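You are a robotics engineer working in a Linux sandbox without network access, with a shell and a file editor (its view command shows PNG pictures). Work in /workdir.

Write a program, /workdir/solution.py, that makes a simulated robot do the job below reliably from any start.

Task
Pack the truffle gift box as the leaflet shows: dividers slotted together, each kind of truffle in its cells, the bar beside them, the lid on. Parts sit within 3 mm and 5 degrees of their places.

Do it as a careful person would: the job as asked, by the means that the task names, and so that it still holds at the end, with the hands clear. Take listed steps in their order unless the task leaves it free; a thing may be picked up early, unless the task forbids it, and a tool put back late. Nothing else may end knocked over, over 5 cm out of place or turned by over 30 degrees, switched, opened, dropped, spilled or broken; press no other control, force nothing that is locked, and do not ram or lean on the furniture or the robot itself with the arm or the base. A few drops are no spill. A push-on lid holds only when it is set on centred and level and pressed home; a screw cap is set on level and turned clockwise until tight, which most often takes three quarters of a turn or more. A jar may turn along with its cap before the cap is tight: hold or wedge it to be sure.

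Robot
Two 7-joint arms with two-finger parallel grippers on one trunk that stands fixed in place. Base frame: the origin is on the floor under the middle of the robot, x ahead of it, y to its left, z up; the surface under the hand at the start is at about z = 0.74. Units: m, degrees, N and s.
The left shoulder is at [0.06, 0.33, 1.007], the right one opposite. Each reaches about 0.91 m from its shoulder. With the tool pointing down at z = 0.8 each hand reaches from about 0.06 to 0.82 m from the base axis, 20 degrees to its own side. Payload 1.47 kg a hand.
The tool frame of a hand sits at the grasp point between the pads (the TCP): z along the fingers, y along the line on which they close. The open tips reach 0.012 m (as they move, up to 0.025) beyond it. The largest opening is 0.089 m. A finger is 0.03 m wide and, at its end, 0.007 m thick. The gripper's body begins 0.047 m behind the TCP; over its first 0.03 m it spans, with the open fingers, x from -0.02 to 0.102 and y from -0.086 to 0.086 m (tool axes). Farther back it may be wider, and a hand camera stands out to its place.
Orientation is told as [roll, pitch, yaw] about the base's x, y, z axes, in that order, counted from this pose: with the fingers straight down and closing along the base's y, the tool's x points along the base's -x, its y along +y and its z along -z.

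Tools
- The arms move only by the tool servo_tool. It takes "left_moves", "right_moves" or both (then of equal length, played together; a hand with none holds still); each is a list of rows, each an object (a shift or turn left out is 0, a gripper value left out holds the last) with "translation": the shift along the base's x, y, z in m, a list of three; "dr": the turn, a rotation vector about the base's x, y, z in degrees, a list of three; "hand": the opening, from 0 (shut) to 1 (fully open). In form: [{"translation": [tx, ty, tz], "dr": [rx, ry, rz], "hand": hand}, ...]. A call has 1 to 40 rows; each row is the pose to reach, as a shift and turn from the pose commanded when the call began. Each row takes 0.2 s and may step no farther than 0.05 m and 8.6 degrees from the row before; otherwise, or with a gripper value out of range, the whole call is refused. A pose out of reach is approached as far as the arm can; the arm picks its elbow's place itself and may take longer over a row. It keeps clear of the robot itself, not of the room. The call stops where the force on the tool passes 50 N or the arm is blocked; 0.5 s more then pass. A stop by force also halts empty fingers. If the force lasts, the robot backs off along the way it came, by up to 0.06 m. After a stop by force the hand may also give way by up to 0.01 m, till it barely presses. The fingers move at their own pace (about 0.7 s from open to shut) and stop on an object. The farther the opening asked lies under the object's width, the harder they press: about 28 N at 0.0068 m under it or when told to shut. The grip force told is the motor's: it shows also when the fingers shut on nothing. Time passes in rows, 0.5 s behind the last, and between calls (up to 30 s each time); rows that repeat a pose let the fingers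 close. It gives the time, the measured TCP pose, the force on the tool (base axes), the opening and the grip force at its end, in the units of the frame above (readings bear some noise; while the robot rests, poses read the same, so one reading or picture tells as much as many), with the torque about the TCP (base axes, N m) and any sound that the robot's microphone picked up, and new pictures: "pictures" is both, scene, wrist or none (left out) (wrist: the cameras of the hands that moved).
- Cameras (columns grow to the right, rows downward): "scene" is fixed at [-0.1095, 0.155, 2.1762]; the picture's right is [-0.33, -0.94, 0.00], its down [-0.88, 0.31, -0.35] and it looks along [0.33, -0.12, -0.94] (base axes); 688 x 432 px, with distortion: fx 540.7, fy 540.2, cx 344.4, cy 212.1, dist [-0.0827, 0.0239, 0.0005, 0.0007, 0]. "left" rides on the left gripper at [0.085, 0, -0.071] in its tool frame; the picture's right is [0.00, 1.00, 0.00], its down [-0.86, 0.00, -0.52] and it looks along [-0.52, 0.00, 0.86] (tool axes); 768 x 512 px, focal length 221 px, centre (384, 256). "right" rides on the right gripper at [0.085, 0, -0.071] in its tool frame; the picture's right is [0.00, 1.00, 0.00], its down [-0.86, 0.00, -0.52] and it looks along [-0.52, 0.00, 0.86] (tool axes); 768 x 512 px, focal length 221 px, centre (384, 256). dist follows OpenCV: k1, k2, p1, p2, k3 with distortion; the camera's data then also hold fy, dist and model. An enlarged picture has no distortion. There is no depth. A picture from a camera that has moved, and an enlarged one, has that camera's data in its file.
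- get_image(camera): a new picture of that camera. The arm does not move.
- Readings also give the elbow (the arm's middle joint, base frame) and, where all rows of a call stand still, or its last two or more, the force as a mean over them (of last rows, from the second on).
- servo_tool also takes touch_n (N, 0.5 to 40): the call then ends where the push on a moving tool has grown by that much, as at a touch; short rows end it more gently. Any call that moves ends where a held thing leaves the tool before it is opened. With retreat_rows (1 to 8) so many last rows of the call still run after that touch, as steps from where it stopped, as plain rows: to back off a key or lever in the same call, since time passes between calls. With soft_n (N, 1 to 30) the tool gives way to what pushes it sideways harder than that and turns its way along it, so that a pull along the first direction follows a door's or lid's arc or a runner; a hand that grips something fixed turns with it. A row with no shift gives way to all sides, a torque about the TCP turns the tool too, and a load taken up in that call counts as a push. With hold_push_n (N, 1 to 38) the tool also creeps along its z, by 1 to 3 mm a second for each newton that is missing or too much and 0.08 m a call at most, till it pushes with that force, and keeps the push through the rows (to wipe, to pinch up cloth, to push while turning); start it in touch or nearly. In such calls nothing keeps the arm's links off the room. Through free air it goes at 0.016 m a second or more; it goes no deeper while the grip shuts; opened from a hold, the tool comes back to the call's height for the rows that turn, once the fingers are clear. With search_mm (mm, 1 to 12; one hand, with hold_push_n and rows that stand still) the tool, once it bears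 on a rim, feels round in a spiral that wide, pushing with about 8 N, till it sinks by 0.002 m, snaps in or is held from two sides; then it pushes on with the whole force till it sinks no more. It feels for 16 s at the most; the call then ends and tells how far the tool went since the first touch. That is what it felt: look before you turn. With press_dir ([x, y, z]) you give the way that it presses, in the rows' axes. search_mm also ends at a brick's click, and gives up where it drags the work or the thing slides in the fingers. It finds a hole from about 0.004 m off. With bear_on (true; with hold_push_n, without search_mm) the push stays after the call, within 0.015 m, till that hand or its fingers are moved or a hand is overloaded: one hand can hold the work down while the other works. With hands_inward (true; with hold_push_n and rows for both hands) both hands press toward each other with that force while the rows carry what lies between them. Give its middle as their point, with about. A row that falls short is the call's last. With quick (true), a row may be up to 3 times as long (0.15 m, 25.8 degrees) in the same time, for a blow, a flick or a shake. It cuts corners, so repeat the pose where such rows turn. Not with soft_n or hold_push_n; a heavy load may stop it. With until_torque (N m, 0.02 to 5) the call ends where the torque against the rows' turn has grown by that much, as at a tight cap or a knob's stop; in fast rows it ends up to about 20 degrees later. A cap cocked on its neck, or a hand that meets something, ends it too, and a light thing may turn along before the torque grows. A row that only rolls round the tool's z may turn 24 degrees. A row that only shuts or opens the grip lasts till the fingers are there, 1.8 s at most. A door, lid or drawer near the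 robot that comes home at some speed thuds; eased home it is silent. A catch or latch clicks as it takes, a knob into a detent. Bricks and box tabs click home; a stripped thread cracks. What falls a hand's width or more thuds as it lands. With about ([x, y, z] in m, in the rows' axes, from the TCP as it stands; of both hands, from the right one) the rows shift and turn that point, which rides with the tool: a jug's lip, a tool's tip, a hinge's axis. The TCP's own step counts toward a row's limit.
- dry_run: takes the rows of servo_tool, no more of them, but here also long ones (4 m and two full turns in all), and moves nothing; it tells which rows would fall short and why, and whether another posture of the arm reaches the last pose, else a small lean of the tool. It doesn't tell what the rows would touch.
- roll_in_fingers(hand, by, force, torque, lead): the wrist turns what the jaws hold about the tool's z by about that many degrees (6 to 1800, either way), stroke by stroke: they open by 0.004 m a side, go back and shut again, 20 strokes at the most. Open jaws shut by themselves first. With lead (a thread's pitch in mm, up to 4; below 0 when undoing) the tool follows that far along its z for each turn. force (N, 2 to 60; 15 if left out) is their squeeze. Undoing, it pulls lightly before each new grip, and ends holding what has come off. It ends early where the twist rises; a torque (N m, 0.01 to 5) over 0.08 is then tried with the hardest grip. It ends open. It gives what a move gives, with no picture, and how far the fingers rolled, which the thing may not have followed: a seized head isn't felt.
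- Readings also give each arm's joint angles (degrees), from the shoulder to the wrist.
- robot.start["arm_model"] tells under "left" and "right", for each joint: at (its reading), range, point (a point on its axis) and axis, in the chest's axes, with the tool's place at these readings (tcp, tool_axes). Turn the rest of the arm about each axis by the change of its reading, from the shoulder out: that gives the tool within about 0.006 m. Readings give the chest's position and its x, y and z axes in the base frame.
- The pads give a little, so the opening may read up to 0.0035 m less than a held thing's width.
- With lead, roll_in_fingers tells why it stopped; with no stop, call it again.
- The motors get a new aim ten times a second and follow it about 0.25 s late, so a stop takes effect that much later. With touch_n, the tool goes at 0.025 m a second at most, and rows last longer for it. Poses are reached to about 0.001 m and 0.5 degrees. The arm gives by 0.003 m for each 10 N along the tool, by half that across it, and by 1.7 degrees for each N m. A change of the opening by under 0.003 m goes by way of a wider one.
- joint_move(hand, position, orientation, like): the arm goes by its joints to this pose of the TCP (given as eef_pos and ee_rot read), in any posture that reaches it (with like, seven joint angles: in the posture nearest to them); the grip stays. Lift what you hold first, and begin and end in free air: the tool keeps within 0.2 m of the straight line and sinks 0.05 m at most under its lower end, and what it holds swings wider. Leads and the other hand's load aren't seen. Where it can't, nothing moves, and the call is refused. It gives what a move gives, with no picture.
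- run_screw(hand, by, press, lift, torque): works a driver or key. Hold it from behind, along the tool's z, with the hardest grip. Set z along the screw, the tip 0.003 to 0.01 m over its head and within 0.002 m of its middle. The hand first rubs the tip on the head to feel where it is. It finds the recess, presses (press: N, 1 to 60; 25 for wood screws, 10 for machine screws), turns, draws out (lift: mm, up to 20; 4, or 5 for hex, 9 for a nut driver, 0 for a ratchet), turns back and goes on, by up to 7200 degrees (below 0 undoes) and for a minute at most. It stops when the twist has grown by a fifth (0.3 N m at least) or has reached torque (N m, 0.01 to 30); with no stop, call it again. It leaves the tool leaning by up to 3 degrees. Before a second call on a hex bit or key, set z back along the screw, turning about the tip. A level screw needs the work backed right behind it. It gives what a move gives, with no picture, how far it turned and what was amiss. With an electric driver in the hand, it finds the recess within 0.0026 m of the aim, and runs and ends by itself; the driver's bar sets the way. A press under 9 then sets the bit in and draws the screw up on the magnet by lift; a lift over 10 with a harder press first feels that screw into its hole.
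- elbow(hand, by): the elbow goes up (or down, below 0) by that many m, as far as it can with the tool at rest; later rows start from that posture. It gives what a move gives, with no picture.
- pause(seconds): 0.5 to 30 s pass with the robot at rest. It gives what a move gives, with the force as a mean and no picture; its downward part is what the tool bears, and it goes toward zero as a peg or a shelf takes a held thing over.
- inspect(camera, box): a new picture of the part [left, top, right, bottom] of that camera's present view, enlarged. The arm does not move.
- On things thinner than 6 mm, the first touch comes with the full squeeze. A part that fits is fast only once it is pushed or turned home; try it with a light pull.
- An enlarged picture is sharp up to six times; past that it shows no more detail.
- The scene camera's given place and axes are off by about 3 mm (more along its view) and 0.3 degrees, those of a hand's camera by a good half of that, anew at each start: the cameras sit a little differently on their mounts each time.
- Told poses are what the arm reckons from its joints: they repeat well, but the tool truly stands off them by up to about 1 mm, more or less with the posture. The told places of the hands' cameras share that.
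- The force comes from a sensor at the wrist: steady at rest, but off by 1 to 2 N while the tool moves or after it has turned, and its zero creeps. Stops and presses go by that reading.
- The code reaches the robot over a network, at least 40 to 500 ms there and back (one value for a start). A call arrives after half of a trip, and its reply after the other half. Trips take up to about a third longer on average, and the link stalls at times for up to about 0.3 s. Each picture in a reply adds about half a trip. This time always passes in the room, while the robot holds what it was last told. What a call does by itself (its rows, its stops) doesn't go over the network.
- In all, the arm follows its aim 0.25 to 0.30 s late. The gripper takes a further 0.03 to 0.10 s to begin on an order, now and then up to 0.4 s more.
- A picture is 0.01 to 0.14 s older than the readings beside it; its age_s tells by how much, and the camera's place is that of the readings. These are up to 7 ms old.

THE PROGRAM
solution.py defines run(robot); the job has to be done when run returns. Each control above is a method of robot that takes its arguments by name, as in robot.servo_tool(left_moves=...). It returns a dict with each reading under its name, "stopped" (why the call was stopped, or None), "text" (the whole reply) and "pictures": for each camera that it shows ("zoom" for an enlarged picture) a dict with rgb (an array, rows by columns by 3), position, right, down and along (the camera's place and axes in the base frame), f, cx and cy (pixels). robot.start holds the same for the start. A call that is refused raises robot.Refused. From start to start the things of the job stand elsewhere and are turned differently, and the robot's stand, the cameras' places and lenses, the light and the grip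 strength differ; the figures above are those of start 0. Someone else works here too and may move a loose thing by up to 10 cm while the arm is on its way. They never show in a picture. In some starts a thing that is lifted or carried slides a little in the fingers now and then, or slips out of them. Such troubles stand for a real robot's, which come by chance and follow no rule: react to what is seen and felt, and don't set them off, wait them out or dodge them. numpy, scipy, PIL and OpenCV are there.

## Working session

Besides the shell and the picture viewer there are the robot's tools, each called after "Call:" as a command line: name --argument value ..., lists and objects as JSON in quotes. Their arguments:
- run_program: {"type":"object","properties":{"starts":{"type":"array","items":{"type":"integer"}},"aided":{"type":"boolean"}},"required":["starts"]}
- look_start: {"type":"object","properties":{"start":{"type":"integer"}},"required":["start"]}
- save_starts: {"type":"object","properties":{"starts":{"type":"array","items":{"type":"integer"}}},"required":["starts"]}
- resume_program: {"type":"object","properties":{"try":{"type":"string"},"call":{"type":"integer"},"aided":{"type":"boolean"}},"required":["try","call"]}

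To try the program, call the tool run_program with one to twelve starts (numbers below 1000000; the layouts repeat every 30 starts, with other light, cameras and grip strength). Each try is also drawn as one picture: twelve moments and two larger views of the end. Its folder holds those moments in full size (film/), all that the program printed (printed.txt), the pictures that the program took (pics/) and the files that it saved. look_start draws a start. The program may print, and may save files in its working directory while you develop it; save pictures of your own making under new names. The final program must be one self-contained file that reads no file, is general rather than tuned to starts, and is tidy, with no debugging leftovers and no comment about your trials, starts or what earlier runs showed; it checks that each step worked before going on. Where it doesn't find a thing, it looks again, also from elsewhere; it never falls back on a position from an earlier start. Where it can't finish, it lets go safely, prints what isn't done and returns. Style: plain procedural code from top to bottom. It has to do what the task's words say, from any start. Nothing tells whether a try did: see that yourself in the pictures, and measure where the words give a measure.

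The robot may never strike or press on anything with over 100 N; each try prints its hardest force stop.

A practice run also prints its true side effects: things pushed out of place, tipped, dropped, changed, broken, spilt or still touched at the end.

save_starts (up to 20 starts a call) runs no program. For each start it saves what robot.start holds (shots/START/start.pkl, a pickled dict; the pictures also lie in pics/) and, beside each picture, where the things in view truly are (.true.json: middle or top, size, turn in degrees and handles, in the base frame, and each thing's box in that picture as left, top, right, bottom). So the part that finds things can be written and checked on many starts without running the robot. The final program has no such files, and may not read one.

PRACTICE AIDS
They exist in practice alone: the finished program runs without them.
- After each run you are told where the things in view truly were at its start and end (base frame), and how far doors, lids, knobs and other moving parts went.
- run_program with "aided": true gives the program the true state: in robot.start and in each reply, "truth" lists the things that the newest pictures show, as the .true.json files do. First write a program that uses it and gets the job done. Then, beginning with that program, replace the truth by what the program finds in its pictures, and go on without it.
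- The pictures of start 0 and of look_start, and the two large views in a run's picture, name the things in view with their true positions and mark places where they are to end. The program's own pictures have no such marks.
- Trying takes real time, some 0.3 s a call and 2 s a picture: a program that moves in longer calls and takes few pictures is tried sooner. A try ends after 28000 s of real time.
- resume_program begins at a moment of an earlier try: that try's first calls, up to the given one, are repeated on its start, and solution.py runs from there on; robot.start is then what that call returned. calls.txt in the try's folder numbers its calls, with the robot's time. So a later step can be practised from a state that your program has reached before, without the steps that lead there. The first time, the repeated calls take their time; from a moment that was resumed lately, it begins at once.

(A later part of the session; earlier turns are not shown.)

```bash
cd /workdir && cat parts/34_truffles.py parts/40_looking.py parts/45_handling.py parts/50_job.py parts/52_dividers.py
```

```text
# ---------------------------------------------------------------- truffles in pictures

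def truffle_skin():
    """Points on a truffle, their normals scaled by the area they stand for, and whether they are paper."""
    count = 320
    angle = np.arange(count) * np.pi * (3 - 5 ** 0.5)
    level = (np.arange(count) + 0.5) / count
    outward = np.column_stack([np.cos(angle), np.sin(angle), 0 * angle])
    height = CUP_RIM[1] + level * (BALL - CUP_RIM[1])
    ball = outward * np.sqrt(BALL ** 2 - height ** 2)[:, None] + height[:, None] * UP
    radius, height = (np.array(CUP_FOOT) + level[:, None] * np.subtract(CUP_RIM, CUP_FOOT)).T
    side = outward * radius[:, None] + height[:, None] * UP
    foot = outward * CUP_FOOT[0] * np.sqrt(level)[:, None] + CUP_FOOT[1] * UP
    rim = outward * (BALL + level * (CUP_RIM[0] - BALL))[:, None] + CUP_RIM[1] * UP
    points = np.vstack([ball, side[::2], foot[::5], rim[::8]])
    normals = np.vstack([ball / BALL * 6.1, unit(outward - 0.27 * UP)[::2] * 8.2,
                         [-8.3 * UP] * len(foot[::5]), [3.0 * UP] * len(rim[::8])])
    return points, normals, np.arange(len(points)) >= count


SKIN, SKIN_NORMALS, PAPER = truffle_skin()


def truffle_spots(views, covers):
    """Places on the white table or in the box that look like a truffle, as (score, place, kind)."""
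    masks = [open_pixels(view, covers) for view in views]
    plans = {c: plan_of(views, masks, [shares(view)[c] for view in views], 0.022) for c in (CUP, *KINDS)}
    white = plan_of(views, masks, [tints(view.rgb)[..., 2] > state.white[view.hand][2] - 0.35 for view in views], 0)
    in_box = (abs((PLAN - state.box.frame[:2, 3]) @ state.box.frame[:2, :2]) < [0.12, 0.078]).all(2)
    plans[CUP][in_box], white[in_box] = 0, 1
    radius = np.hypot(*np.mgrid[-16:17, -16:17]) * PLAN_STEP

    def mean_over(plan, inner, outer):
        kernel = (radius >= inner) & (radius < outer)
        return cv2.filter2D(plan, -1, kernel / kernel.sum(), borderType=cv2.BORDER_CONSTANT)

    standout = {c: mean_over(plan, 0, 0.015) - mean_over(plan, 0.022, 0.03) for c, plan in plans.items()}
    score = sum(standout.values()) * np.minimum(1, mean_over(white, 0.025, 0.048) / 0.55) ** 2
    spots = []
    while score.max() > 0.25 and len(spots) < 30:
        cell = np.unravel_index(score.argmax(), score.shape)
        spots.append((score[cell], np.append(PLAN[cell], TABLE + 0.02), max(KINDS, key=lambda k: standout[k][cell])))
        score[norm(PLAN - PLAN[cell], axis=2) < 0.03] = 0
    return spots


def skin_in_view(view, frames, distance):
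    """For each pose, where the skin's points lie in the picture and what share of the outline each covers."""
    turns = frames[:, :3, :3].transpose(0, 2, 1)
    points = SKIN @ turns + frames[:, None, :3, 3]
    area = (unit(view.camera[:3, 3] - points) * (SKIN_NORMALS @ turns)).sum(2)
    nearness = distance / norm(frames[:, :3, 3] - view.camera[:3, 3], axis=1)
    return project(view, points), np.maximum(0, area) * nearness[:, None] ** 2 / 900


def fit_truffle(views, guess, spread, covers=()):
    """A score up to 1, and the pose and kind of truffle that best explain the colours near the guess.

    The spread tells how far it may be off: across and in height in metres, and in tilt in radians.
    """
    votes, distances = [], [norm(guess - view.camera[:3, 3]) for view in views]
    for view, distance in zip(views, distances):
        ball, paper = shares(view)[COCOA:].sum(0), shares(view)[CUP]
        vote = np.dstack([2 * ball + paper - 1, 2 * paper + ball - 1]) * open_pixels(view, covers)[..., None]
        votes.append(cv2.GaussianBlur(np.float32(vote), (0, 0), max(1, 0.0005 * view.f / distance)))
    chance = np.random.default_rng(0)
    expected, spread = np.append(guess, UP), np.repeat(spread, [2, 1, 3])
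    mean, scatter = expected, np.diag(spread ** 2)
    for count in [900] + [150] * 15:
        trials = chance.multivariate_normal(mean, scatter, count)
        trials[:, 3:] = unit(trials[:, 3:])
        frames = np.tile(np.eye(4), (count, 1, 1))
        frames[:, :3, :3], frames[:, :3, 3] = Rotation.from_rotvec(lean_to(trials[:, 3:])).as_matrix(), trials[:, :3]
        scores = -0.002 * (((trials - expected) / spread) ** 2).sum(1)
        for view, vote, distance in zip(views, votes, distances):
            pixels, area = skin_in_view(view, frames, distance)
            found = sample(vote, pixels)
            scores = scores + (area * np.where(PAPER, found[..., 1], found[..., 0])).sum(1) / len(views)
        elite = trials[np.argsort(-scores)[:25]]
        mean, scatter = elite.mean(0), 0.2 * scatter + np.cov(elite.T)
    frame = twist(np.append(mean[:3], lean_to(unit(mean[3:]))))
    seen = [(view, *skin_in_view(view, frame[None], 1)) for view in views]
    weights = {kind: sum((sample(shares(view)[kind], pixels) * area * ~PAPER).sum() for view, pixels, area in seen)
               for kind in KINDS}
    return scores.max(), frame, max(weights, key=weights.get)


# ---------------------------------------------------------------- looking

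CUBE = corners_of([block(1000, 1000, 1000, HIDDEN)])
WIDE_SIDES = ([-0.08, 0.08, 0.33], [-0.08, -0.08, 0.33])
PARKING = {'left': tool_at((0.38, 0.47, 1.12), 270), 'right': tool_at((0.38, -0.42, 1.12), 270)}
SURVEY = {'left': [tool_at((0.55, 0.45, 1.15), 270), tool_at((0.52, 0.22, 1.15), 270)],
          'right': [tool_at((0.46, -0.22, 1.15), 340), tool_at((0.62, -0.22, 1.15), 340),
                    tool_at((0.52, 0.02, 1.15), 0)]}


def take_view(hand, window):
    picture = state.robot.inspect(camera=hand, box=[int(edge) for edge in window])['pictures']['zoom']
    return make_view(hand, picture, [gripper(h) for h in HANDS])


def snap(hand, points):
    """A picture enlarged to these points."""
    lens = state.lens[hand]
    size = np.array(lens.rgb.shape[1::-1])
    pixels = np.clip(project(lens, apply(inv(tool(hand)), points)), 0, size)
    low, high = pixels.min(0) - 6, pixels.max(0) + 6
    half = np.array([3, 2]) * int(np.clip(((high - low) / [6, 4]).max() + 1, 22, size[0] // 6))
    middle = np.clip((low + high) // 2, half, size - half)
    return take_view(hand, [*(middle - half), *(middle + half)])


def extent_of(item, margin=0.0):
    corners = corners_of(item.blocks)
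    return apply(item.frame, np.where(CUBE < 0, corners.min(0) - margin, corners.max(0) + margin))


def share_in_sight(hand, frame, points, things):
    """The share of the points that this hand's camera would see, clear of its fingers, from a tool pose."""
    eye = (frame @ state.lens[hand].camera)[:3, 3]
    x, y, z = ((points - eye) @ frame[:3, :3]).T
    depth, _ = cast(things, eye, points - eye)
    return np.mean((x < 0.28 * z) & (x > -0.68 * z) & (abs(y) < 1.1 * z) & (depth > 0.9))


def look_from(hand, points, offset, opening=None):
    """Brings the camera to about this offset from the points, and takes a picture of them."""
    middle, things, outline = points.mean(0), obstacles(hand), laden_outline(hand, opening)
    tall = [item for item in things if item.name in ('leaflet', 'hand')]
    mount = state.lens[hand].camera[:3, 3]
    homeward = unit((SHOULDER[hand] + [0.25, 0, 0] - middle) * [1, 1, 0]) + 0.5 * UP
    options = []
    yaws = yaw_and_lean(state.aim[hand])[0] + np.arange(0, 360, 15)
    for back, pitch, yaw in itertools.product((0, 0.04, 0.08, 0.14, 0.2), (0, 15, 30, -15), yaws):
        frame = tool_at(middle + offset + back * homeward, yaw, -pitch) @ shift(*-mount)
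        if within_reach(hand, frame):
            cost = effort(hand, state.aim[hand], frame) + 2 * abs(pitch) + 1500 * back
            options.append((cost + 600 * (1 - share_in_sight(hand, frame, points, tall)), frame))
    tried = 0
    for _, frame in sorted(options, key=lambda option: option[0]):
        if tried < 6 and clearance(frame, outline, things, TABLE + 0.045) > 0.02:
            tried += 1
            if travel(hand, frame, opening):
                return snap(hand, points)
    raise Stuck(f'the {hand} hand finds no place to look from')


def park(hand):
    if difference(state.aim[hand], PARKING[hand])[0] > 0.01 and not travel(hand, PARKING[hand]):
        raise Stuck(f'the {hand} hand finds no way back')


def survey():
    """Pictures of the whole table from both hands."""
    views = []
    for hand in HANDS:
        park(OTHER[hand])
        for frame in SURVEY[hand]:
            if travel(hand, frame):
                views.append(take_view(hand, [192, 20, 576, 276]))
    return views


def look_again(item, hand):
    """Seeks a thing that is not where it was: first near there, then on the whole table."""
    around = item.frame[:3, 3] + CUBE * [0.15, 0.15, 0]
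    covers = [other for other in state.things if other.name == 'leaflet' or other in state.held.values()]
    for attempt in range(2):
        views = survey() if attempt else [look_from(hand, around, offset) for offset in WIDE_SIDES]
        score, frame = search(views, item.marks, range(0, 360, 4), covers)
        if score > 0.6:
            item.frame = frame
            if fit(views, item) > 0.4:
                return
    raise Stuck(f'the {item.name} is nowhere to be seen')


def locate(item, hand):
    """Measures a thing on the table from two sides."""
    for _ in range(3):
        before = item.frame
        views = [look_from(hand, extent_of(item, 0.01), offset) for offset in ([-0.07, -0.05, 0.24], [-0.03, 0.06, 0.22])]
        if fit(views, item) > 0.6:
            return
        item.frame = before
        look_again(item, hand)
    raise Stuck(f'the {item.name} cannot be measured')


# ---------------------------------------------------------------- picking and placing

def backed(frame, distance):
    return frame @ shift(z=-distance)


def raised(frame, height):
    return shift(z=height) @ frame


def lower(hand, goal, force, beyond=0.0):
    """Goes to the goal, or a little beyond, unless it touches first; returns how far it stayed short."""
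    way = unit(goal[:3, 3] - state.aim[hand][:3, 3])
    move(hand, shift(*beyond * way) @ goal, step=0.004, touch_n=force)
    return float((goal[:3, 3] - tool(hand)[:3, 3]) @ way)


def take_hold(hand, item):
    item.grip = inv(tool(hand)) @ item.frame
    state.held[hand] = item


def let_go(hand, opening):
    state.held[hand] = None
    set_fingers(hand, opening)


def approach(hand, base, grips, opening, height, floor=TABLE):
    """Brings the hand over the best of these (cost, tool pose on a thing) that is free; returns it, or None."""
    outline, things, options = outline_of(hand, opening), obstacles(hand, but=[base]), []
    ranked = [(cost + effort(hand, state.aim[hand], base.frame @ grip), grip) for cost, grip in grips
              if all(within_reach(hand, backed(base.frame @ grip, back)) for back in (0, height))]
    for cost, grip in sorted(ranked, key=lambda option: option[0]):
        if sum(total < cost for total, _ in options) >= 12:
            break
        gaps = (clearance(backed(base.frame @ grip, back), outline, things, floor) for back in (0, 0.012, height))
        gaps = list(itertools.takewhile(lambda gap: gap > 0.0005, gaps))
        if len(gaps) == 3:
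            options.append((cost + 40000 * max(0, 0.005 - min(gaps)), grip))
    for _, grip in sorted(options, key=lambda option: option[0])[:12]:
        if travel(hand, backed(base.frame @ grip, height), opening, then=[base.frame @ grip]):
            return grip
    return None


def still_there(hand, item):
    """A last look from over the grip; True if the thing has hardly moved."""
    before = item.frame
    if fit([snap(hand, extent_of(item, 0.01))], item, reach=0.004) < 0.55:
        item.frame = before
        locate(item, hand)
        return False
    distance, angle = difference(before, item.frame)
    return distance < 0.005 and angle < 3


def pick(hand, base, grips, opening, thickness):
    """Shuts the fingers on a thing by one of these (cost, grip); returns the grip."""
    for _ in range(5):
        grip = approach(hand, base, grips, opening, 0.035)
        if grip is None:
            raise Stuck(f'the {hand} hand cannot get at the {base.name}')
        if still_there(hand, base):
            goal = base.frame @ grip
            move(hand, backed(goal, 0.02))
            if lower(hand, goal, 5) < 0.002 and thickness[0] < set_fingers(hand, 0) < thickness[1]:
                return grip
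            set_fingers(hand, opening)
            move(hand, backed(goal, 0.035))
    raise Stuck(f'the {hand} hand gets no hold on the {base.name}')


def seat_for(hand, seats, grip):
    """Of these seats in the box, the one that this grip can serve with the least turning, or None."""
    things = [item for item in state.things if item.name in ('leaflet', 'wall')]
    outline, usable = outline_of(hand), []
    for seat in seats:
        goal = state.box.frame @ seat @ grip
        if all(within_reach(hand, raised(goal, z)) for z in (0, 0.05)) and clearance(goal, outline, things, 0) > 0.005:
            usable.append((effort(hand, state.aim[hand], goal), seat))
    return min(usable, key=lambda option: option[0])[1] if usable else None


def watch_box(hand):
    """Sets the idle hand's camera where it sees the box from the side."""
    side = 1 if hand == 'left' else -1
    view = look_from(hand, extent_of(state.box), np.array([-0.16, 0.24 * side, 0.2]), opening=0.004)
    state.watching = hand
    return view


def box_views(hand, points):
    """Pictures from the working and the watching hand, with the box measured in them; None if it has moved."""
    hands = [hand] + [state.watching] * (state.watching == OTHER[hand])
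    views, before = [snap(h, points) for h in hands], state.box.frame
    if fit(views, state.box) > 0.55:
        return views
    state.box.frame = before
    look_again(state.box, hands[-1])
    if len(hands) > 1:
        watch_box(hands[-1])
    return None


def line_up(hand, item, seats, hover, spread):
    """Carries the held thing to just over a seat in the box and measures both there; returns the seat."""
    for _ in range(6):
        seat = seat_for(hand, seats, inv(item.grip))
        if seat is None or not travel(hand, state.box.frame @ seat @ hover @ inv(item.grip)):
            raise Stuck(f'there is no way to the box with the {item.name}')
        views = box_views(hand, np.vstack([extent_of(state.box), extent_of(item, 0.01)]))
        if views and fit(views, item, spread) > 0.5:
            take_hold(hand, item)
            distance, angle = difference(item.frame, state.box.frame @ seat @ hover)
            if distance < 0.005 and angle < 2:
                return seat
    raise Stuck(f'the {item.name} cannot be lined up with the box')


def offset_in_box(hand, item, seat, spread):
    """How a thing that was let go stands against its seat, or None if it is not seen there."""
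    views = box_views(hand, extent_of(state.box)) or box_views(hand, extent_of(state.box))
    item.frame = state.box.frame @ seat
    if views and fit(views, item, spread) > 0.5:
        return inv(state.box.frame @ seat) @ item.frame
    return None


def join_box(item, seat, blocks):
    state.things.remove(item)
    state.box.blocks += moved_blocks(seat, blocks)


# ---------------------------------------------------------------- the job

def begin(robot):
    state.robot, state.reply, state.things = robot, robot.start, []
    state.aim = {hand: tool(hand) for hand in HANDS}
    state.held, state.watching = dict.fromkeys(HANDS), None
    state.packed, state.flat_spots, state.false_spots = [], [], []
    state.mount = {hand: np.eye(4) for hand in HANDS}
    state.lens = {hand: make_view(hand, robot.start['pictures'][hand], []) for hand in HANDS}
    for hand in HANDS:
        state.lens[hand].camera = inv(tool(hand)) @ state.lens[hand].camera
        move(hand, shift(z=1.15 - state.aim[hand][2, 3]) @ state.aim[hand], step=0.04, opening=0.01)
    for hand in HANDS:
        take_posture(hand, PARKING[hand])


def find_things():
    views = survey()
    state.white = {hand: white_of([view for view in views if view.hand == hand]) for hand in HANDS}
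    _, foot = search(views, LEAFLET_MARKS, [0])
    state.things = [thing('leaflet', foot @ turn('y', LEAFLET_LEAN), LEAFLET), thing('wall', foot, WALL)]
    for name, blocks, pattern in (('box', BOX, BOX_MARKS), ('rack', rack_blocks(range(6)), rack_marks(range(6))),
                                  ('lid', LID, LID_MARKS), ('bar', BAR, BAR_MARKS)):
        score, frame = search(views, pattern, range(0, 360, 4), state.things)
        item = thing(name, frame, blocks, marks=pattern)
        state.things.append(item)
        setattr(state, name, item)
    seek_truffles(views)


def calibrate(hand):
    """Finds how the camera sits on this hand, from pictures of the box with the hand turned all ways."""
    park(OTHER[hand])
    middle = state.box.frame[:3, 3]
    views = []
    for wrist, aside, height in ((300, 0.05, 0.27), (210, -0.05, 0.3), (120, 0.06, 0.24), (40, -0.04, 0.3), (90, -0.08, 0.2)):
        frame = tool_at(middle + height * UP, bearing(hand, middle) + wrist) @ shift(-0.06, aside, 0.071)
        frame[0, 3] = min(frame[0, 3], state.things[0].frame[0, 3] - 0.06)
        if within_reach(hand, frame) and clearance(frame, outline_of(hand), obstacles(hand)) > 0.02 and travel(hand, frame):
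            views.append(snap(hand, extent_of(state.box, 0.01)))
    return fit(views, state.box, mount_spread=ROUGH_MOUNT), len(views)


# ---------------------------------------------------------------- dividers

DIVIDER_OPENING = 0.013
HELD_DIVIDER = SPREAD * [3, 0.4, 2, 0.7, 3, 0.4]
NUDGES = ((0, 0), (0, 0), (0.001, 0), (-0.001, 0), (0, 0.0012), (0, -0.0012))


def divider_seats(index):
    """Where a divider belongs in the box; a short one fits either way round."""
    if index < 4:
        return [shift(SHORT_PLACES[index], 0, FLOOR) @ turn('z', yaw) for yaw in (90, -90)]
    return [shift(LONG_MIDDLE, LONG_PLACES[index - 4], FLOOR)]


def edge_grip(along, top, depth, yaw, roll=0):
    """A grip on the top edge of a flat thing; a rolled hand turns the thing square as it shuts."""
    return shift(along, 0, top - depth / 2) @ turn('x', roll) @ tool_at((0, 0, tip_depth(0.01) - depth / 2), yaw)


def pick_divider(hand, index):
    rack, slot = state.rack, rack_slot(index)
    along = 0 if index < 4 else COLUMNS[2] - LONG_MIDDLE
    square = {yaw: edge_grip(along, DIVIDER_HEIGHT, 0.01, yaw) for yaw in (0, 180)}
    grips = [(100 * abs(roll), slot @ edge_grip(along, DIVIDER_HEIGHT, 0.01, yaw, roll))
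             for yaw in square if seat_for(hand, divider_seats(index), square[yaw]) is not None
             for roll in range(-24, 25, 2)]
    grip = pick(hand, rack, grips, DIVIDER_OPENING, (0.001, 0.005))
    yaw = min(square, key=lambda yaw: difference(slot @ square[yaw], grip)[1])
    divider = thing('divider', tool(hand) @ inv(square[yaw]), SHORT if index < 4 else LONG)
    state.things.append(divider)
    take_hold(hand, divider)
    rack.blocks, rack.marks = rack_blocks(range(index + 1, 6)), rack_marks(range(index + 1, 6))
    move(hand, backed(state.aim[hand], 0.03), step=0.006)
    return divider


def insert_divider(hand, index, divider):
    for nudge in NUDGES:
        seat = line_up(hand, divider, divider_seats(index), shift(0, 0.014, 0.036), HELD_DIVIDER)
        goal = state.box.frame @ seat @ shift(*nudge) @ inv(divider.grip)
        move(hand, raised(goal, 0.026), step=0.006)
        if lower(hand, goal, 8, beyond=0.003) < 0.002:
            let_go(hand, DIVIDER_OPENING)
            move(hand, raised(goal, 0.04))
            offset = offset_in_box(hand, divider, seat, SPREAD * [0.3, 1, 2, 2, 3, 1])
            join_box(divider, seat, divider.blocks)
            return offset
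        move(hand, raised(goal, 0.036), step=0.006)
    raise Stuck('a divider does not go in')
```

```bash
cd /workdir && cat parts/54_truffles.py parts/56_bar_lid.py drv/dev.py drv/e3.py drv/e4.py drv/e6.py tools/see.py
```

```text
# ---------------------------------------------------------------- truffles

TRUFFLE_OPENING = 0.040
TRUFFLE_SIDES = ([-0.08, -0.04, 0.15], [0.01, 0.08, 0.15])
ANY_TILT, UPRIGHT = 3.0, 0.01


def named(name):
    return [item for item in state.things if item.name == name]


def cell_frame(row, column):
    return shift(COLUMNS[column], ROWS[row], FLOOR - CUP_FOOT[1])


def seek_truffles(views):
    """Adds the likeliest spots in these views until twelve truffles are accounted for."""
    known = [item.frame[:3, 3] for item in named('truffle')]
    known += [(state.box.frame @ cell_frame(*cell))[:3, 3] for cell in state.packed]
    spots = truffle_spots(views, named('leaflet') + named('lid') + named('rack') + named('bar'))
    if spots:
        heap = np.median(known or [place for _, place, _ in spots[:8]], 0)
        spots = [spot for spot in spots if all(norm((spot[1] - place)[:2]) > 0.024 for place in known + state.false_spots)]
        spots.sort(key=lambda spot: -spot[0] * np.exp(-(norm(spot[1] - heap) / 0.45) ** 2))
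        state.things += [thing('truffle', shift(*place), TRUFFLE, kind=kind, confirmed=False)
                         for _, place, kind in spots[:12 - len(known)]]


def seek_missing(hand, truffle):
    """Forgets a truffle that is not where it was thought to be, and looks round that place."""
    state.things.remove(truffle)
    around = np.append(truffle.frame[:2, 3], TABLE) + CUBE * [0.13, 0.13, 0]
    seek_truffles([look_from(hand, around, side) for side in WIDE_SIDES])


def update_truffle(truffle, views, spread):
    """Fits the truffle to the views; True if there is one."""
    score, frame, kind = fit_truffle(views, truffle.frame[:3, 3], spread, named('leaflet'))
    if score < 0.2 or not 0.011 < frame[2, 3] - TABLE < 0.06:
        return False
    truffle.frame, truffle.kind = frame if tilt_of(frame[:3, 2]) > 11 else shift(*frame[:3, 3]), kind
    truffle.confirmed = True
    return True


def truffle_grips(truffle):
    """Grips on the ball: by the finger tips along its axis, or else such that it can be stood up."""
    tip, grips = tip_depth(0.031), []
    to_truffle = pose(truffle.frame[:3, :3].T)
    for yaw in range(0, 360, 15):
        if tilt_of(truffle.frame[:3, 2]) < 30:
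            grips += [(100000 * high, tool_at((0, 0, tip + high), yaw)) for high in (0.0015, 0.0035, 0.0055)]
        for pitch, high in itertools.product(range(-45, 46, 15), (-0.002, 0.002, 0.005)):
            aside = 0.008 * np.sin(np.radians(pitch))
            grip = to_truffle @ tool_at((0, 0, 0), yaw, pitch) @ shift(aside, 0, -tip - high)
            grips.append((800 + 8 * tilt_of(-grip[:3, 2]) + 600 * grip[2, 1] ** 2 + 30000 * high, grip))
    return grips


def close_on_truffle(hand, truffle, goal):
    """Goes down to the goal and holds the truffle lightly; True if it is held."""
    move(hand, backed(goal, 0.018))
    if lower(hand, goal, 4) < 0.003:
        set_fingers(hand, 0.028)
        if reading(hand, 'grip_force') < 8:
            set_fingers(hand, 0.024)
        if width(hand) > 0.025 and reading(hand, 'grip_force') > 5:
            take_hold(hand, truffle)
            move(hand, raised(state.aim[hand], 0.025), step=0.008)
            return True
    set_fingers(hand, TRUFFLE_OPENING)
    move(hand, backed(goal, 0.04))
    return False


def pick_truffle(hand, truffle, views):
    """Takes a truffle that was measured in these views; False if it has moved or is not held."""
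    grip = approach(hand, truffle, truffle_grips(truffle), TRUFFLE_OPENING, 0.04)
    if grip is None:
        raise Stuck(f'a {KINDS[truffle.kind]} truffle cannot be got at')
    place, last = truffle.frame[:3, 3], snap(hand, extent_of(truffle, 0.012))
    score, frame, _ = fit_truffle([last], place, [0.003, 0.0002, ANY_TILT], named('leaflet'))
    if score < 0.15 or norm(frame[:3, 3] - place) > 0.004:
        return False
    _, frame, _ = fit_truffle([last] + views, place, [0.002, 0.002, ANY_TILT], named('leaflet'))
    truffle.frame = pose(truffle.frame[:3, :3], frame[:3, 3])
    stood = truffle.frame
    if not close_on_truffle(hand, truffle, truffle.frame @ grip):
        return False
    if tilt_of(stood[:3, 2]) < 1 and norm((stood - state.box.frame)[:2, 3]) > 0.16:
        state.flat_spots.append(stood[:3, 3])
    return True


def stand_up(hand, truffle):
    """Puts the held truffle down as upright as the hand can lean, where another has stood."""
    grip, options = inv(truffle.grip), []
    spots = [(0, spot) for spot in state.flat_spots] + [(600, truffle.frame[:3, 3] - 0.025 * UP)]
    for (cost, spot), yaw, lean in itertools.product(spots, range(0, 360, 30), range(0, 51, 10)):
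        plain = tool_at((0, 0, 0), yaw)[:3, :3] @ truffle.grip[:3, :3]
        tilt = lean_to(plain[:, 2])
        if lean < tilt_of(plain[:, 2]) + 10:
            axes = Rotation.from_rotvec(-unit(tilt) * min(norm(tilt), np.radians(lean))).as_matrix() @ plain
            frame = pose(axes, spot + UP * (CUP_FOOT[1] - (SKIN @ axes[2]).min()))
            if all(norm((item.frame[:3, 3] - spot)[:2]) > 0.045 for item in named('truffle') if item is not truffle):
                options.append((cost + 20 * tilt_of(axes[:, 2]) + 1500 * norm(spot[:2] - [0.48, -0.25]), frame @ grip))
    goal = approach(hand, thing('spot', np.eye(4), []), options, TRUFFLE_OPENING, 0.03, TABLE + 0.005)
    if goal is None:
        raise Stuck('there is no room to stand a truffle up')
    move(hand, raised(goal, 0.01), step=0.006)
    lower(hand, goal, 2.5, beyond=0.003)
    let_go(hand, TRUFFLE_OPENING)
    move(hand, backed(state.aim[hand], 0.04), step=0.008)
    truffle.frame = shift(*truffle.frame[:3, 3])


def fetch_truffle(hand, kind):
    """Picks up a truffle of this kind, upright in the fingers."""
    def best():
        loose = ([item for item in named('truffle') if item.kind == kind]
                 or [item for item in named('truffle') if not item.confirmed])
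        return min(loose, key=lambda item: tilt_of(item.frame[:3, 2])) if loose else None

    for _ in range(16):
        truffle = best()
        if truffle is None:
            state.things = [item for item in state.things if item.name != 'truffle']
            seek_truffles(survey())
            continue
        views = [look_from(hand, extent_of(truffle, 0.014), side, TRUFFLE_OPENING) for side in TRUFFLE_SIDES]
        if not update_truffle(truffle, views, [0.005, 0.004, ANY_TILT]):
            state.false_spots += [truffle.frame[:3, 3]] * (not truffle.confirmed)
            seek_missing(hand, truffle)
        elif truffle.kind == kind and (state.flat_spots or truffle is best()) and pick_truffle(hand, truffle, views):
            if tilt_of(-truffle.grip[:3, 2]) < 7:
                return truffle
            stand_up(hand, truffle)
    raise Stuck(f'no {KINDS[kind]} truffle can be picked up')


def set_in_cell(hand, truffle, cell):
    """Lowers the held truffle into its cell as far as the fingers can open there, and lets it go."""
    box, grip, outline = state.box, inv(truffle.grip), outline_of(hand, 0.036)
    seats = [cell_frame(*cell) @ turn('z', yaw - yaw_and_lean(grip)[0]) for yaw in range(0, 360, 90)]
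    seats = [next(raised(seat, z) for z in np.arange(0.0005, 0.05, 0.0005)
                  if clearance(box.frame @ raised(seat, z) @ grip, outline, [box]) > 0.0008) for seat in seats]
    lowest = [seat for seat in seats if seat[2, 3] < min(other[2, 3] for other in seats) + 0.001]
    for _ in range(4):
        seat = seat_for(hand, seats if seat_for(hand, lowest, grip) is None else lowest, grip)
        if seat is None or not travel(hand, raised(box.frame @ seat @ grip, 0.038)):
            raise Stuck('there is no way to a cell')
        before = box.frame
        if box_views(hand, extent_of(box)) and difference(before, box.frame)[0] < 0.005:
            goal = box.frame @ seat @ grip
            move(hand, raised(goal, 0.026))
            lower(hand, goal, 4)
            let_go(hand, 0.036)
            move(hand, raised(goal, 0.03))
            return
    raise Stuck('the box cannot be measured')


def offset_in_cell(hand, truffle, cell):
    """How far the truffle stands from the middle of its cell, seen from above; None if it does not stand there."""
    kind = truffle.kind
    truffle.frame = state.box.frame @ cell_frame(*cell)
    view = look_from(hand, truffle.frame[:3, 3] + CUBE * [0.055, 0.055, 0.017], [0, 0, 0.14])
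    if fit([view], state.box, reach=0.004) < 0.5:
        locate(state.box, hand)
        return offset_in_cell(hand, truffle, cell)
    middle = (state.box.frame @ cell_frame(*cell))[:3, 3]
    truffle.frame = shift(*middle)
    lying = tilt_of(fit_truffle([view], middle, [0.004, 0.0003, ANY_TILT])[1][:3, 2]) > 62
    if update_truffle(truffle, [view], [0.004, 0.0003, UPRIGHT]) and truffle.kind == kind and not lying:
        return norm((truffle.frame[:3, 3] - middle)[:2])
    return None


def centre_in_cell(hand, truffle, cell):
    """Sets the truffle anew until it stands in the middle of its cell; False if it is not there."""
    for _ in range(4):
        offset = offset_in_cell(hand, truffle, cell)
        print('offset', cell, offset)
        if offset is None or offset < 0.0018:
            return offset is not None
        square = heading(state.box.frame[:3, 0])
        grips = [(100000 * high, tool_at((0, 0, tip_depth(0.031) + high), square + yaw))
                 for high in (0.004, 0.006) for yaw in range(0, 360, 90)]
        grip = approach(hand, truffle, grips, TRUFFLE_OPENING, 0.04)
        if grip is not None and close_on_truffle(hand, truffle, truffle.frame @ grip):
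            set_in_cell(hand, truffle, cell)
    raise Stuck('a truffle does not stay in the middle of its cell')


def pack_truffle(hand, cell):
    for _ in range(5):
        try:
            truffle = fetch_truffle(hand, PATTERN[cell[0]][cell[1]])
            set_in_cell(hand, truffle, cell)
            if centre_in_cell(hand, truffle, cell):
                join_box(truffle, cell_frame(*cell), [block(13, 13, (-17, 14), HIDDEN)])
                state.packed.append(cell)
                return
        except Dropped as dropped:
            truffle = dropped.args[0]
        seek_missing(hand, truffle)
    raise Stuck('a cell cannot be filled')


# ---------------------------------------------------------------- bar and lid

BAR_OPENING = 0.032
BAR_SEATS = [shift(BAR_PLACE, 0, FLOOR) @ turn('z', yaw) for yaw in (90, -90)]
LID_SEATS = [shift(z=FLOOR) @ turn('z', yaw) for yaw in (0, 180)]


def pack_bar(hand):
    bar = state.bar
    locate(bar, hand)
    squares = [(along, yaw) for along in (0, 0.015, -0.015, 0.03, -0.03, 0.042, -0.042) for yaw in (0, 180)
               if seat_for(hand, BAR_SEATS, edge_grip(along, 0.027, 0.007, yaw)) is not None]
    grips = [(60 * abs(roll) + 15000 * abs(along), edge_grip(along, 0.027, 0.007, yaw, roll))
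             for along, yaw in squares for roll in range(-16, 17, 4)]
    grip = pick(hand, bar, grips, BAR_OPENING, (0.015, 0.022))
    bar.frame = tool(hand) @ inv(edge_grip(grip[0, 3], 0.027, 0.007, 90 + 90 * np.sign(grip[0, 0])))
    take_hold(hand, bar)
    move(hand, raised(state.aim[hand], 0.03), step=0.008)
    watch_box(OTHER[hand])
    seat = line_up(hand, bar, BAR_SEATS, shift(z=0.042), SPREAD * [2, 0.4, 2, 2, 3, 0.5])
    goal = state.box.frame @ seat @ inv(bar.grip)
    goal[2, 3] = max(goal[2, 3], TABLE + WALL_TOP + tip_depth(0.02) + 0.0008)
    move(hand, raised(goal, 0.03))
    print('short', lower(hand, goal, 5))
    let_go(hand, 0.026)
    move(hand, raised(goal, 0.04))
    offset = offset_in_box(hand, bar, seat, SPREAD * [3, 3, 1, 2, 1, 3])
    join_box(bar, seat, bar.blocks)
    return offset


def close_lid(hand):
    lid = state.lid
    locate(lid, hand)
    grips = [tool_at((0, 0, 0.0415 + tip_depth(0.03)), yaw) for yaw in range(0, 360, 90)]
    pick(hand, lid, [(0, grip) for grip in grips if seat_for(hand, LID_SEATS, grip) is not None], 0.05, (0.01, 0.04))
    take_hold(hand, lid)
    print('bow', width(hand))
    move(hand, raised(state.aim[hand], 0.04), step=0.008)
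    print('lifted', reading(hand, 'wrist_force'), reading(hand, 'ft_torque'), width(hand))
    watch_box(OTHER[hand])
    seat = line_up(hand, lid, LID_SEATS, shift(z=0.04), SPREAD * [2, 2, 2, 3, 3, 3])
    goal = state.box.frame @ seat @ inv(lid.grip)
    move(hand, raised(goal, 0.027))
    for z in (0.02, 0.015, 0.01, 0.005, 0.002, 0, -0.002, -0.004, -0.006):
        print(z, lower(hand, raised(goal, z), 20), reading(hand, 'wrist_force'), reading(hand, 'ft_torque'), state.reply['stopped'], [l for l in state.reply['text'].split('\n') if 'sound' in l or 'hear' in l])
    let_go(hand, 0.05)
    move(hand, raised(goal, 0.05))
    return offset_in_box(hand, lid, seat, SPREAD * [2, 2, 3, 2, 2, 2])


import pickle, time, copy
np.set_printoptions(suppress=True, linewidth=160, precision=4)
LOG = []
def dev_show(tag, h):
    r = state.reply
    print(tag, r[h+'_eef_pos'], r[h+'_ee_rot'], 'F', r[h+'_wrist_force'], 'w', r[h+'_width'], r[h+'_grip_force'], 'j', np.round(r[h+'_joint angles']).astype(int).tolist(), r['stopped'] or '')
def mm(f):
    return '(%.1f %.1f %.1f | %.1f %.1f %.1f)' % (*(f[:3, 3] * 1000), *Rotation.from_matrix(f[:3, :3]).as_rotvec(degrees=True))
def plain(ns): return {k: copy.deepcopy(v) for k, v in vars(ns).items() if k not in ('marks', 'shares', 'rgb', 'hands')}
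_take_view = take_view
def take_view(hand, window):
    v = _take_view(hand, window)
    v.index = len(LOG)
    LOG.append(dict(view=plain(v), rgb=cv2.imencode('.jpg', v.rgb.astype(np.uint8), [1, 97])[1], hands=[plain(h) for h in v.hands], things=[plain(t) for t in state.things], white=copy.deepcopy(getattr(state, 'white', None)), time=state.reply['time']))
    return v
_fit = fit
def fit(views, item, *a, **k):
    f0 = item.frame
    q = _fit(views, item, *a, **k)
    print('  fit', item.name, [v.index for v in views], '%.2f' % q, mm(inv(f0) @ item.frame))
    for v in views:
        LOG[v.index].setdefault('fits', []).append((plain(item), v.camera.copy(), [plain(t) for t in state.things if t is not item]))
    return q
def dev_dump():
    pickle.dump(LOG, open('log.pkl', 'wb'))
def dev_save_state():
    pickle.dump({k: v for k, v in vars(state).items() if k not in ('robot', 'reply')}, open('state.pkl', 'wb'))
def dev_load_state(robot, path):
    vars(state).update(pickle.load(open(path, 'rb'))); state.robot = robot; state.reply = robot.start
class Counter:
    def __init__(self, robot, n=0): self.__dict__.update(r=robot, n=n)
    def __getattr__(self, name):
        a = getattr(self.r, name)
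        if not callable(a) or name == 'Refused': return a
        def call(*x, **k):
            self.n += 1; out = a(*x, **k)
            if name == 'dry_run' and 'every row is in reach' not in out['text']: print('  dry:', out['text'][:170])
            if name == 'servo_tool' and out['stopped'] and 'touch_n' not in k: print('  STOP', self.n, out['stopped'])
            return out
        return call
def mark(tag):
    print('==', tag, 'call', state.robot.n, 't', state.reply['time'], 'cpu %.0f' % time.process_time())
    pickle.dump({k: v for k, v in vars(state).items() if k not in ('robot', 'reply')}, open('state_%d.pkl' % state.robot.n, 'wb'))
def resume(robot, run, call):
    import glob
    d = glob.glob(f'/workdir/runs/{run}*')[0]
    f = glob.glob(d + f'/state_{call}.pkl') or [d + '/state.pkl']
    saved = pickle.load(open(f[0], 'rb'))
    for t in saved['things']:
        if not hasattr(t,'identity'): d0=dict(vars(t)); vars(t).clear(); t.identity=object(); vars(t).update(d0)
    saved={**dict(watching=None,packed=[],flat_spots=[],false_spots=[]),**saved}
    for t in saved['things']:
        if t.name=='truffle' and not hasattr(t,'confirmed'): t.confirmed=False
    vars(state).update(saved); state.robot = Counter(robot, call); state.reply = robot.start
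    if 'left_eef_pos' not in robot.start: state.reply = state.robot.pause(seconds=0.5)
_fit_truffle = fit_truffle
def fit_truffle(views, guess, *a, **k):
    q, f, kind = _fit_truffle(views, guess, *a, **k)
    print('  truffle', [v.index for v in views], KINDS[kind], '%.2f' % q, np.round(f[:3, 3] * 1000, 1), np.round((f[:3, 3] - guess) * 1000, 1), 'tilt %.0f' % tilt_of(f[:3, 2]))
    for v in views: LOG[v.index].setdefault('truffles', []).append(f)
    return q, f, kind
def run(robot):
    try:
        begin(robot); find_things()
        for h in ('left','right'):
            print(h, calibrate(h), mm(state.mount[h]), mm(state.box.frame), 't', state.reply['time'], time.process_time())
        v = look_from('right', extent_of(state.box), np.array([-0.17,-0.2,0.2])); dev_show('obs','right')
        V = [look_from('left', extent_of(state.rack), np.array(o)) for o in ((-0.08,0,0.25),(0,0.1,0.2))]
        fit(V, state.rack); print(mm(state.rack.frame))
        V = [look_from('left', extent_of(state.lid), np.array(o)) for o in ((-0.06,0,0.3),(0,0.1,0.25))]
        fit(V, state.lid); print(mm(state.lid.frame))
        dev_save_state()
    finally:
        dev_dump()
def run(robot):
    try:
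        resume(robot, '012', 70)
        watch_box('right')
        for i in range(6):
            mark(f'divider {i}')
            d = pick_divider('left', i); dev_show('picked', 'left')
            if not insert_divider('left', i, d): break
        mark('done')
    finally:
        dev_dump()
def run(robot):
    try:
        resume(robot, '014', 176)
        park('left'); state.watching=None
        for kind in KINDS:
            for row in range(3):
                mark(f'truffle {kind} {row}')
                pack_truffle('right', (row, PATTERN[row].index(kind)))
        mark('bar'); print(mm(pack_bar('right')))
        park('right')
        mark('lid'); print(mm(close_lid('left')))
        mark('done')
    finally:
        dev_dump()
# usage: see.py RUN cols width i j k ...   (draws logged views with their fits)
exec(open('tools/dev.py').read())
def load_log(run): return pickle.load(open(glob.glob(f'/workdir/runs/{run}*/log.pkl')[0],'rb'))
def log_view(e):
    v=SimpleNamespace(**e['view']); v.rgb=cv2.imdecode(e['rgb'],1).astype(np.float32); v.shares=None
    v.hands=[SimpleNamespace(**h) for h in e['hands']]; state.things=[SimpleNamespace(**t) for t in e['things']]; state.white=e['white']
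    return v
if __name__=='__main__':
    L=load_log(sys.argv[1]); ims=[]
    for a in sys.argv[4:]:
        e=L[int(a.rstrip('r'))]; v=log_view(e); im=np.ascontiguousarray(v.rgb.astype(np.uint8)[:,:,::-1])
        if not a.endswith('r'):
            for it,cam,others in {f[0]['name']:f for f in e.get('fits',[])}.values():
                v.camera=cam; state.things=[SimpleNamespace(**t) for t in others]; im=draw(v,SimpleNamespace(**it),0.0005,im)
            for f in e.get('truffles',[])[-1:]:
                im=draw_truffle(v,f)
        ims.append(im)
    montage(ims,'view/a.png',int(sys.argv[2]),int(sys.argv[3]),sys.argv[4:])
```

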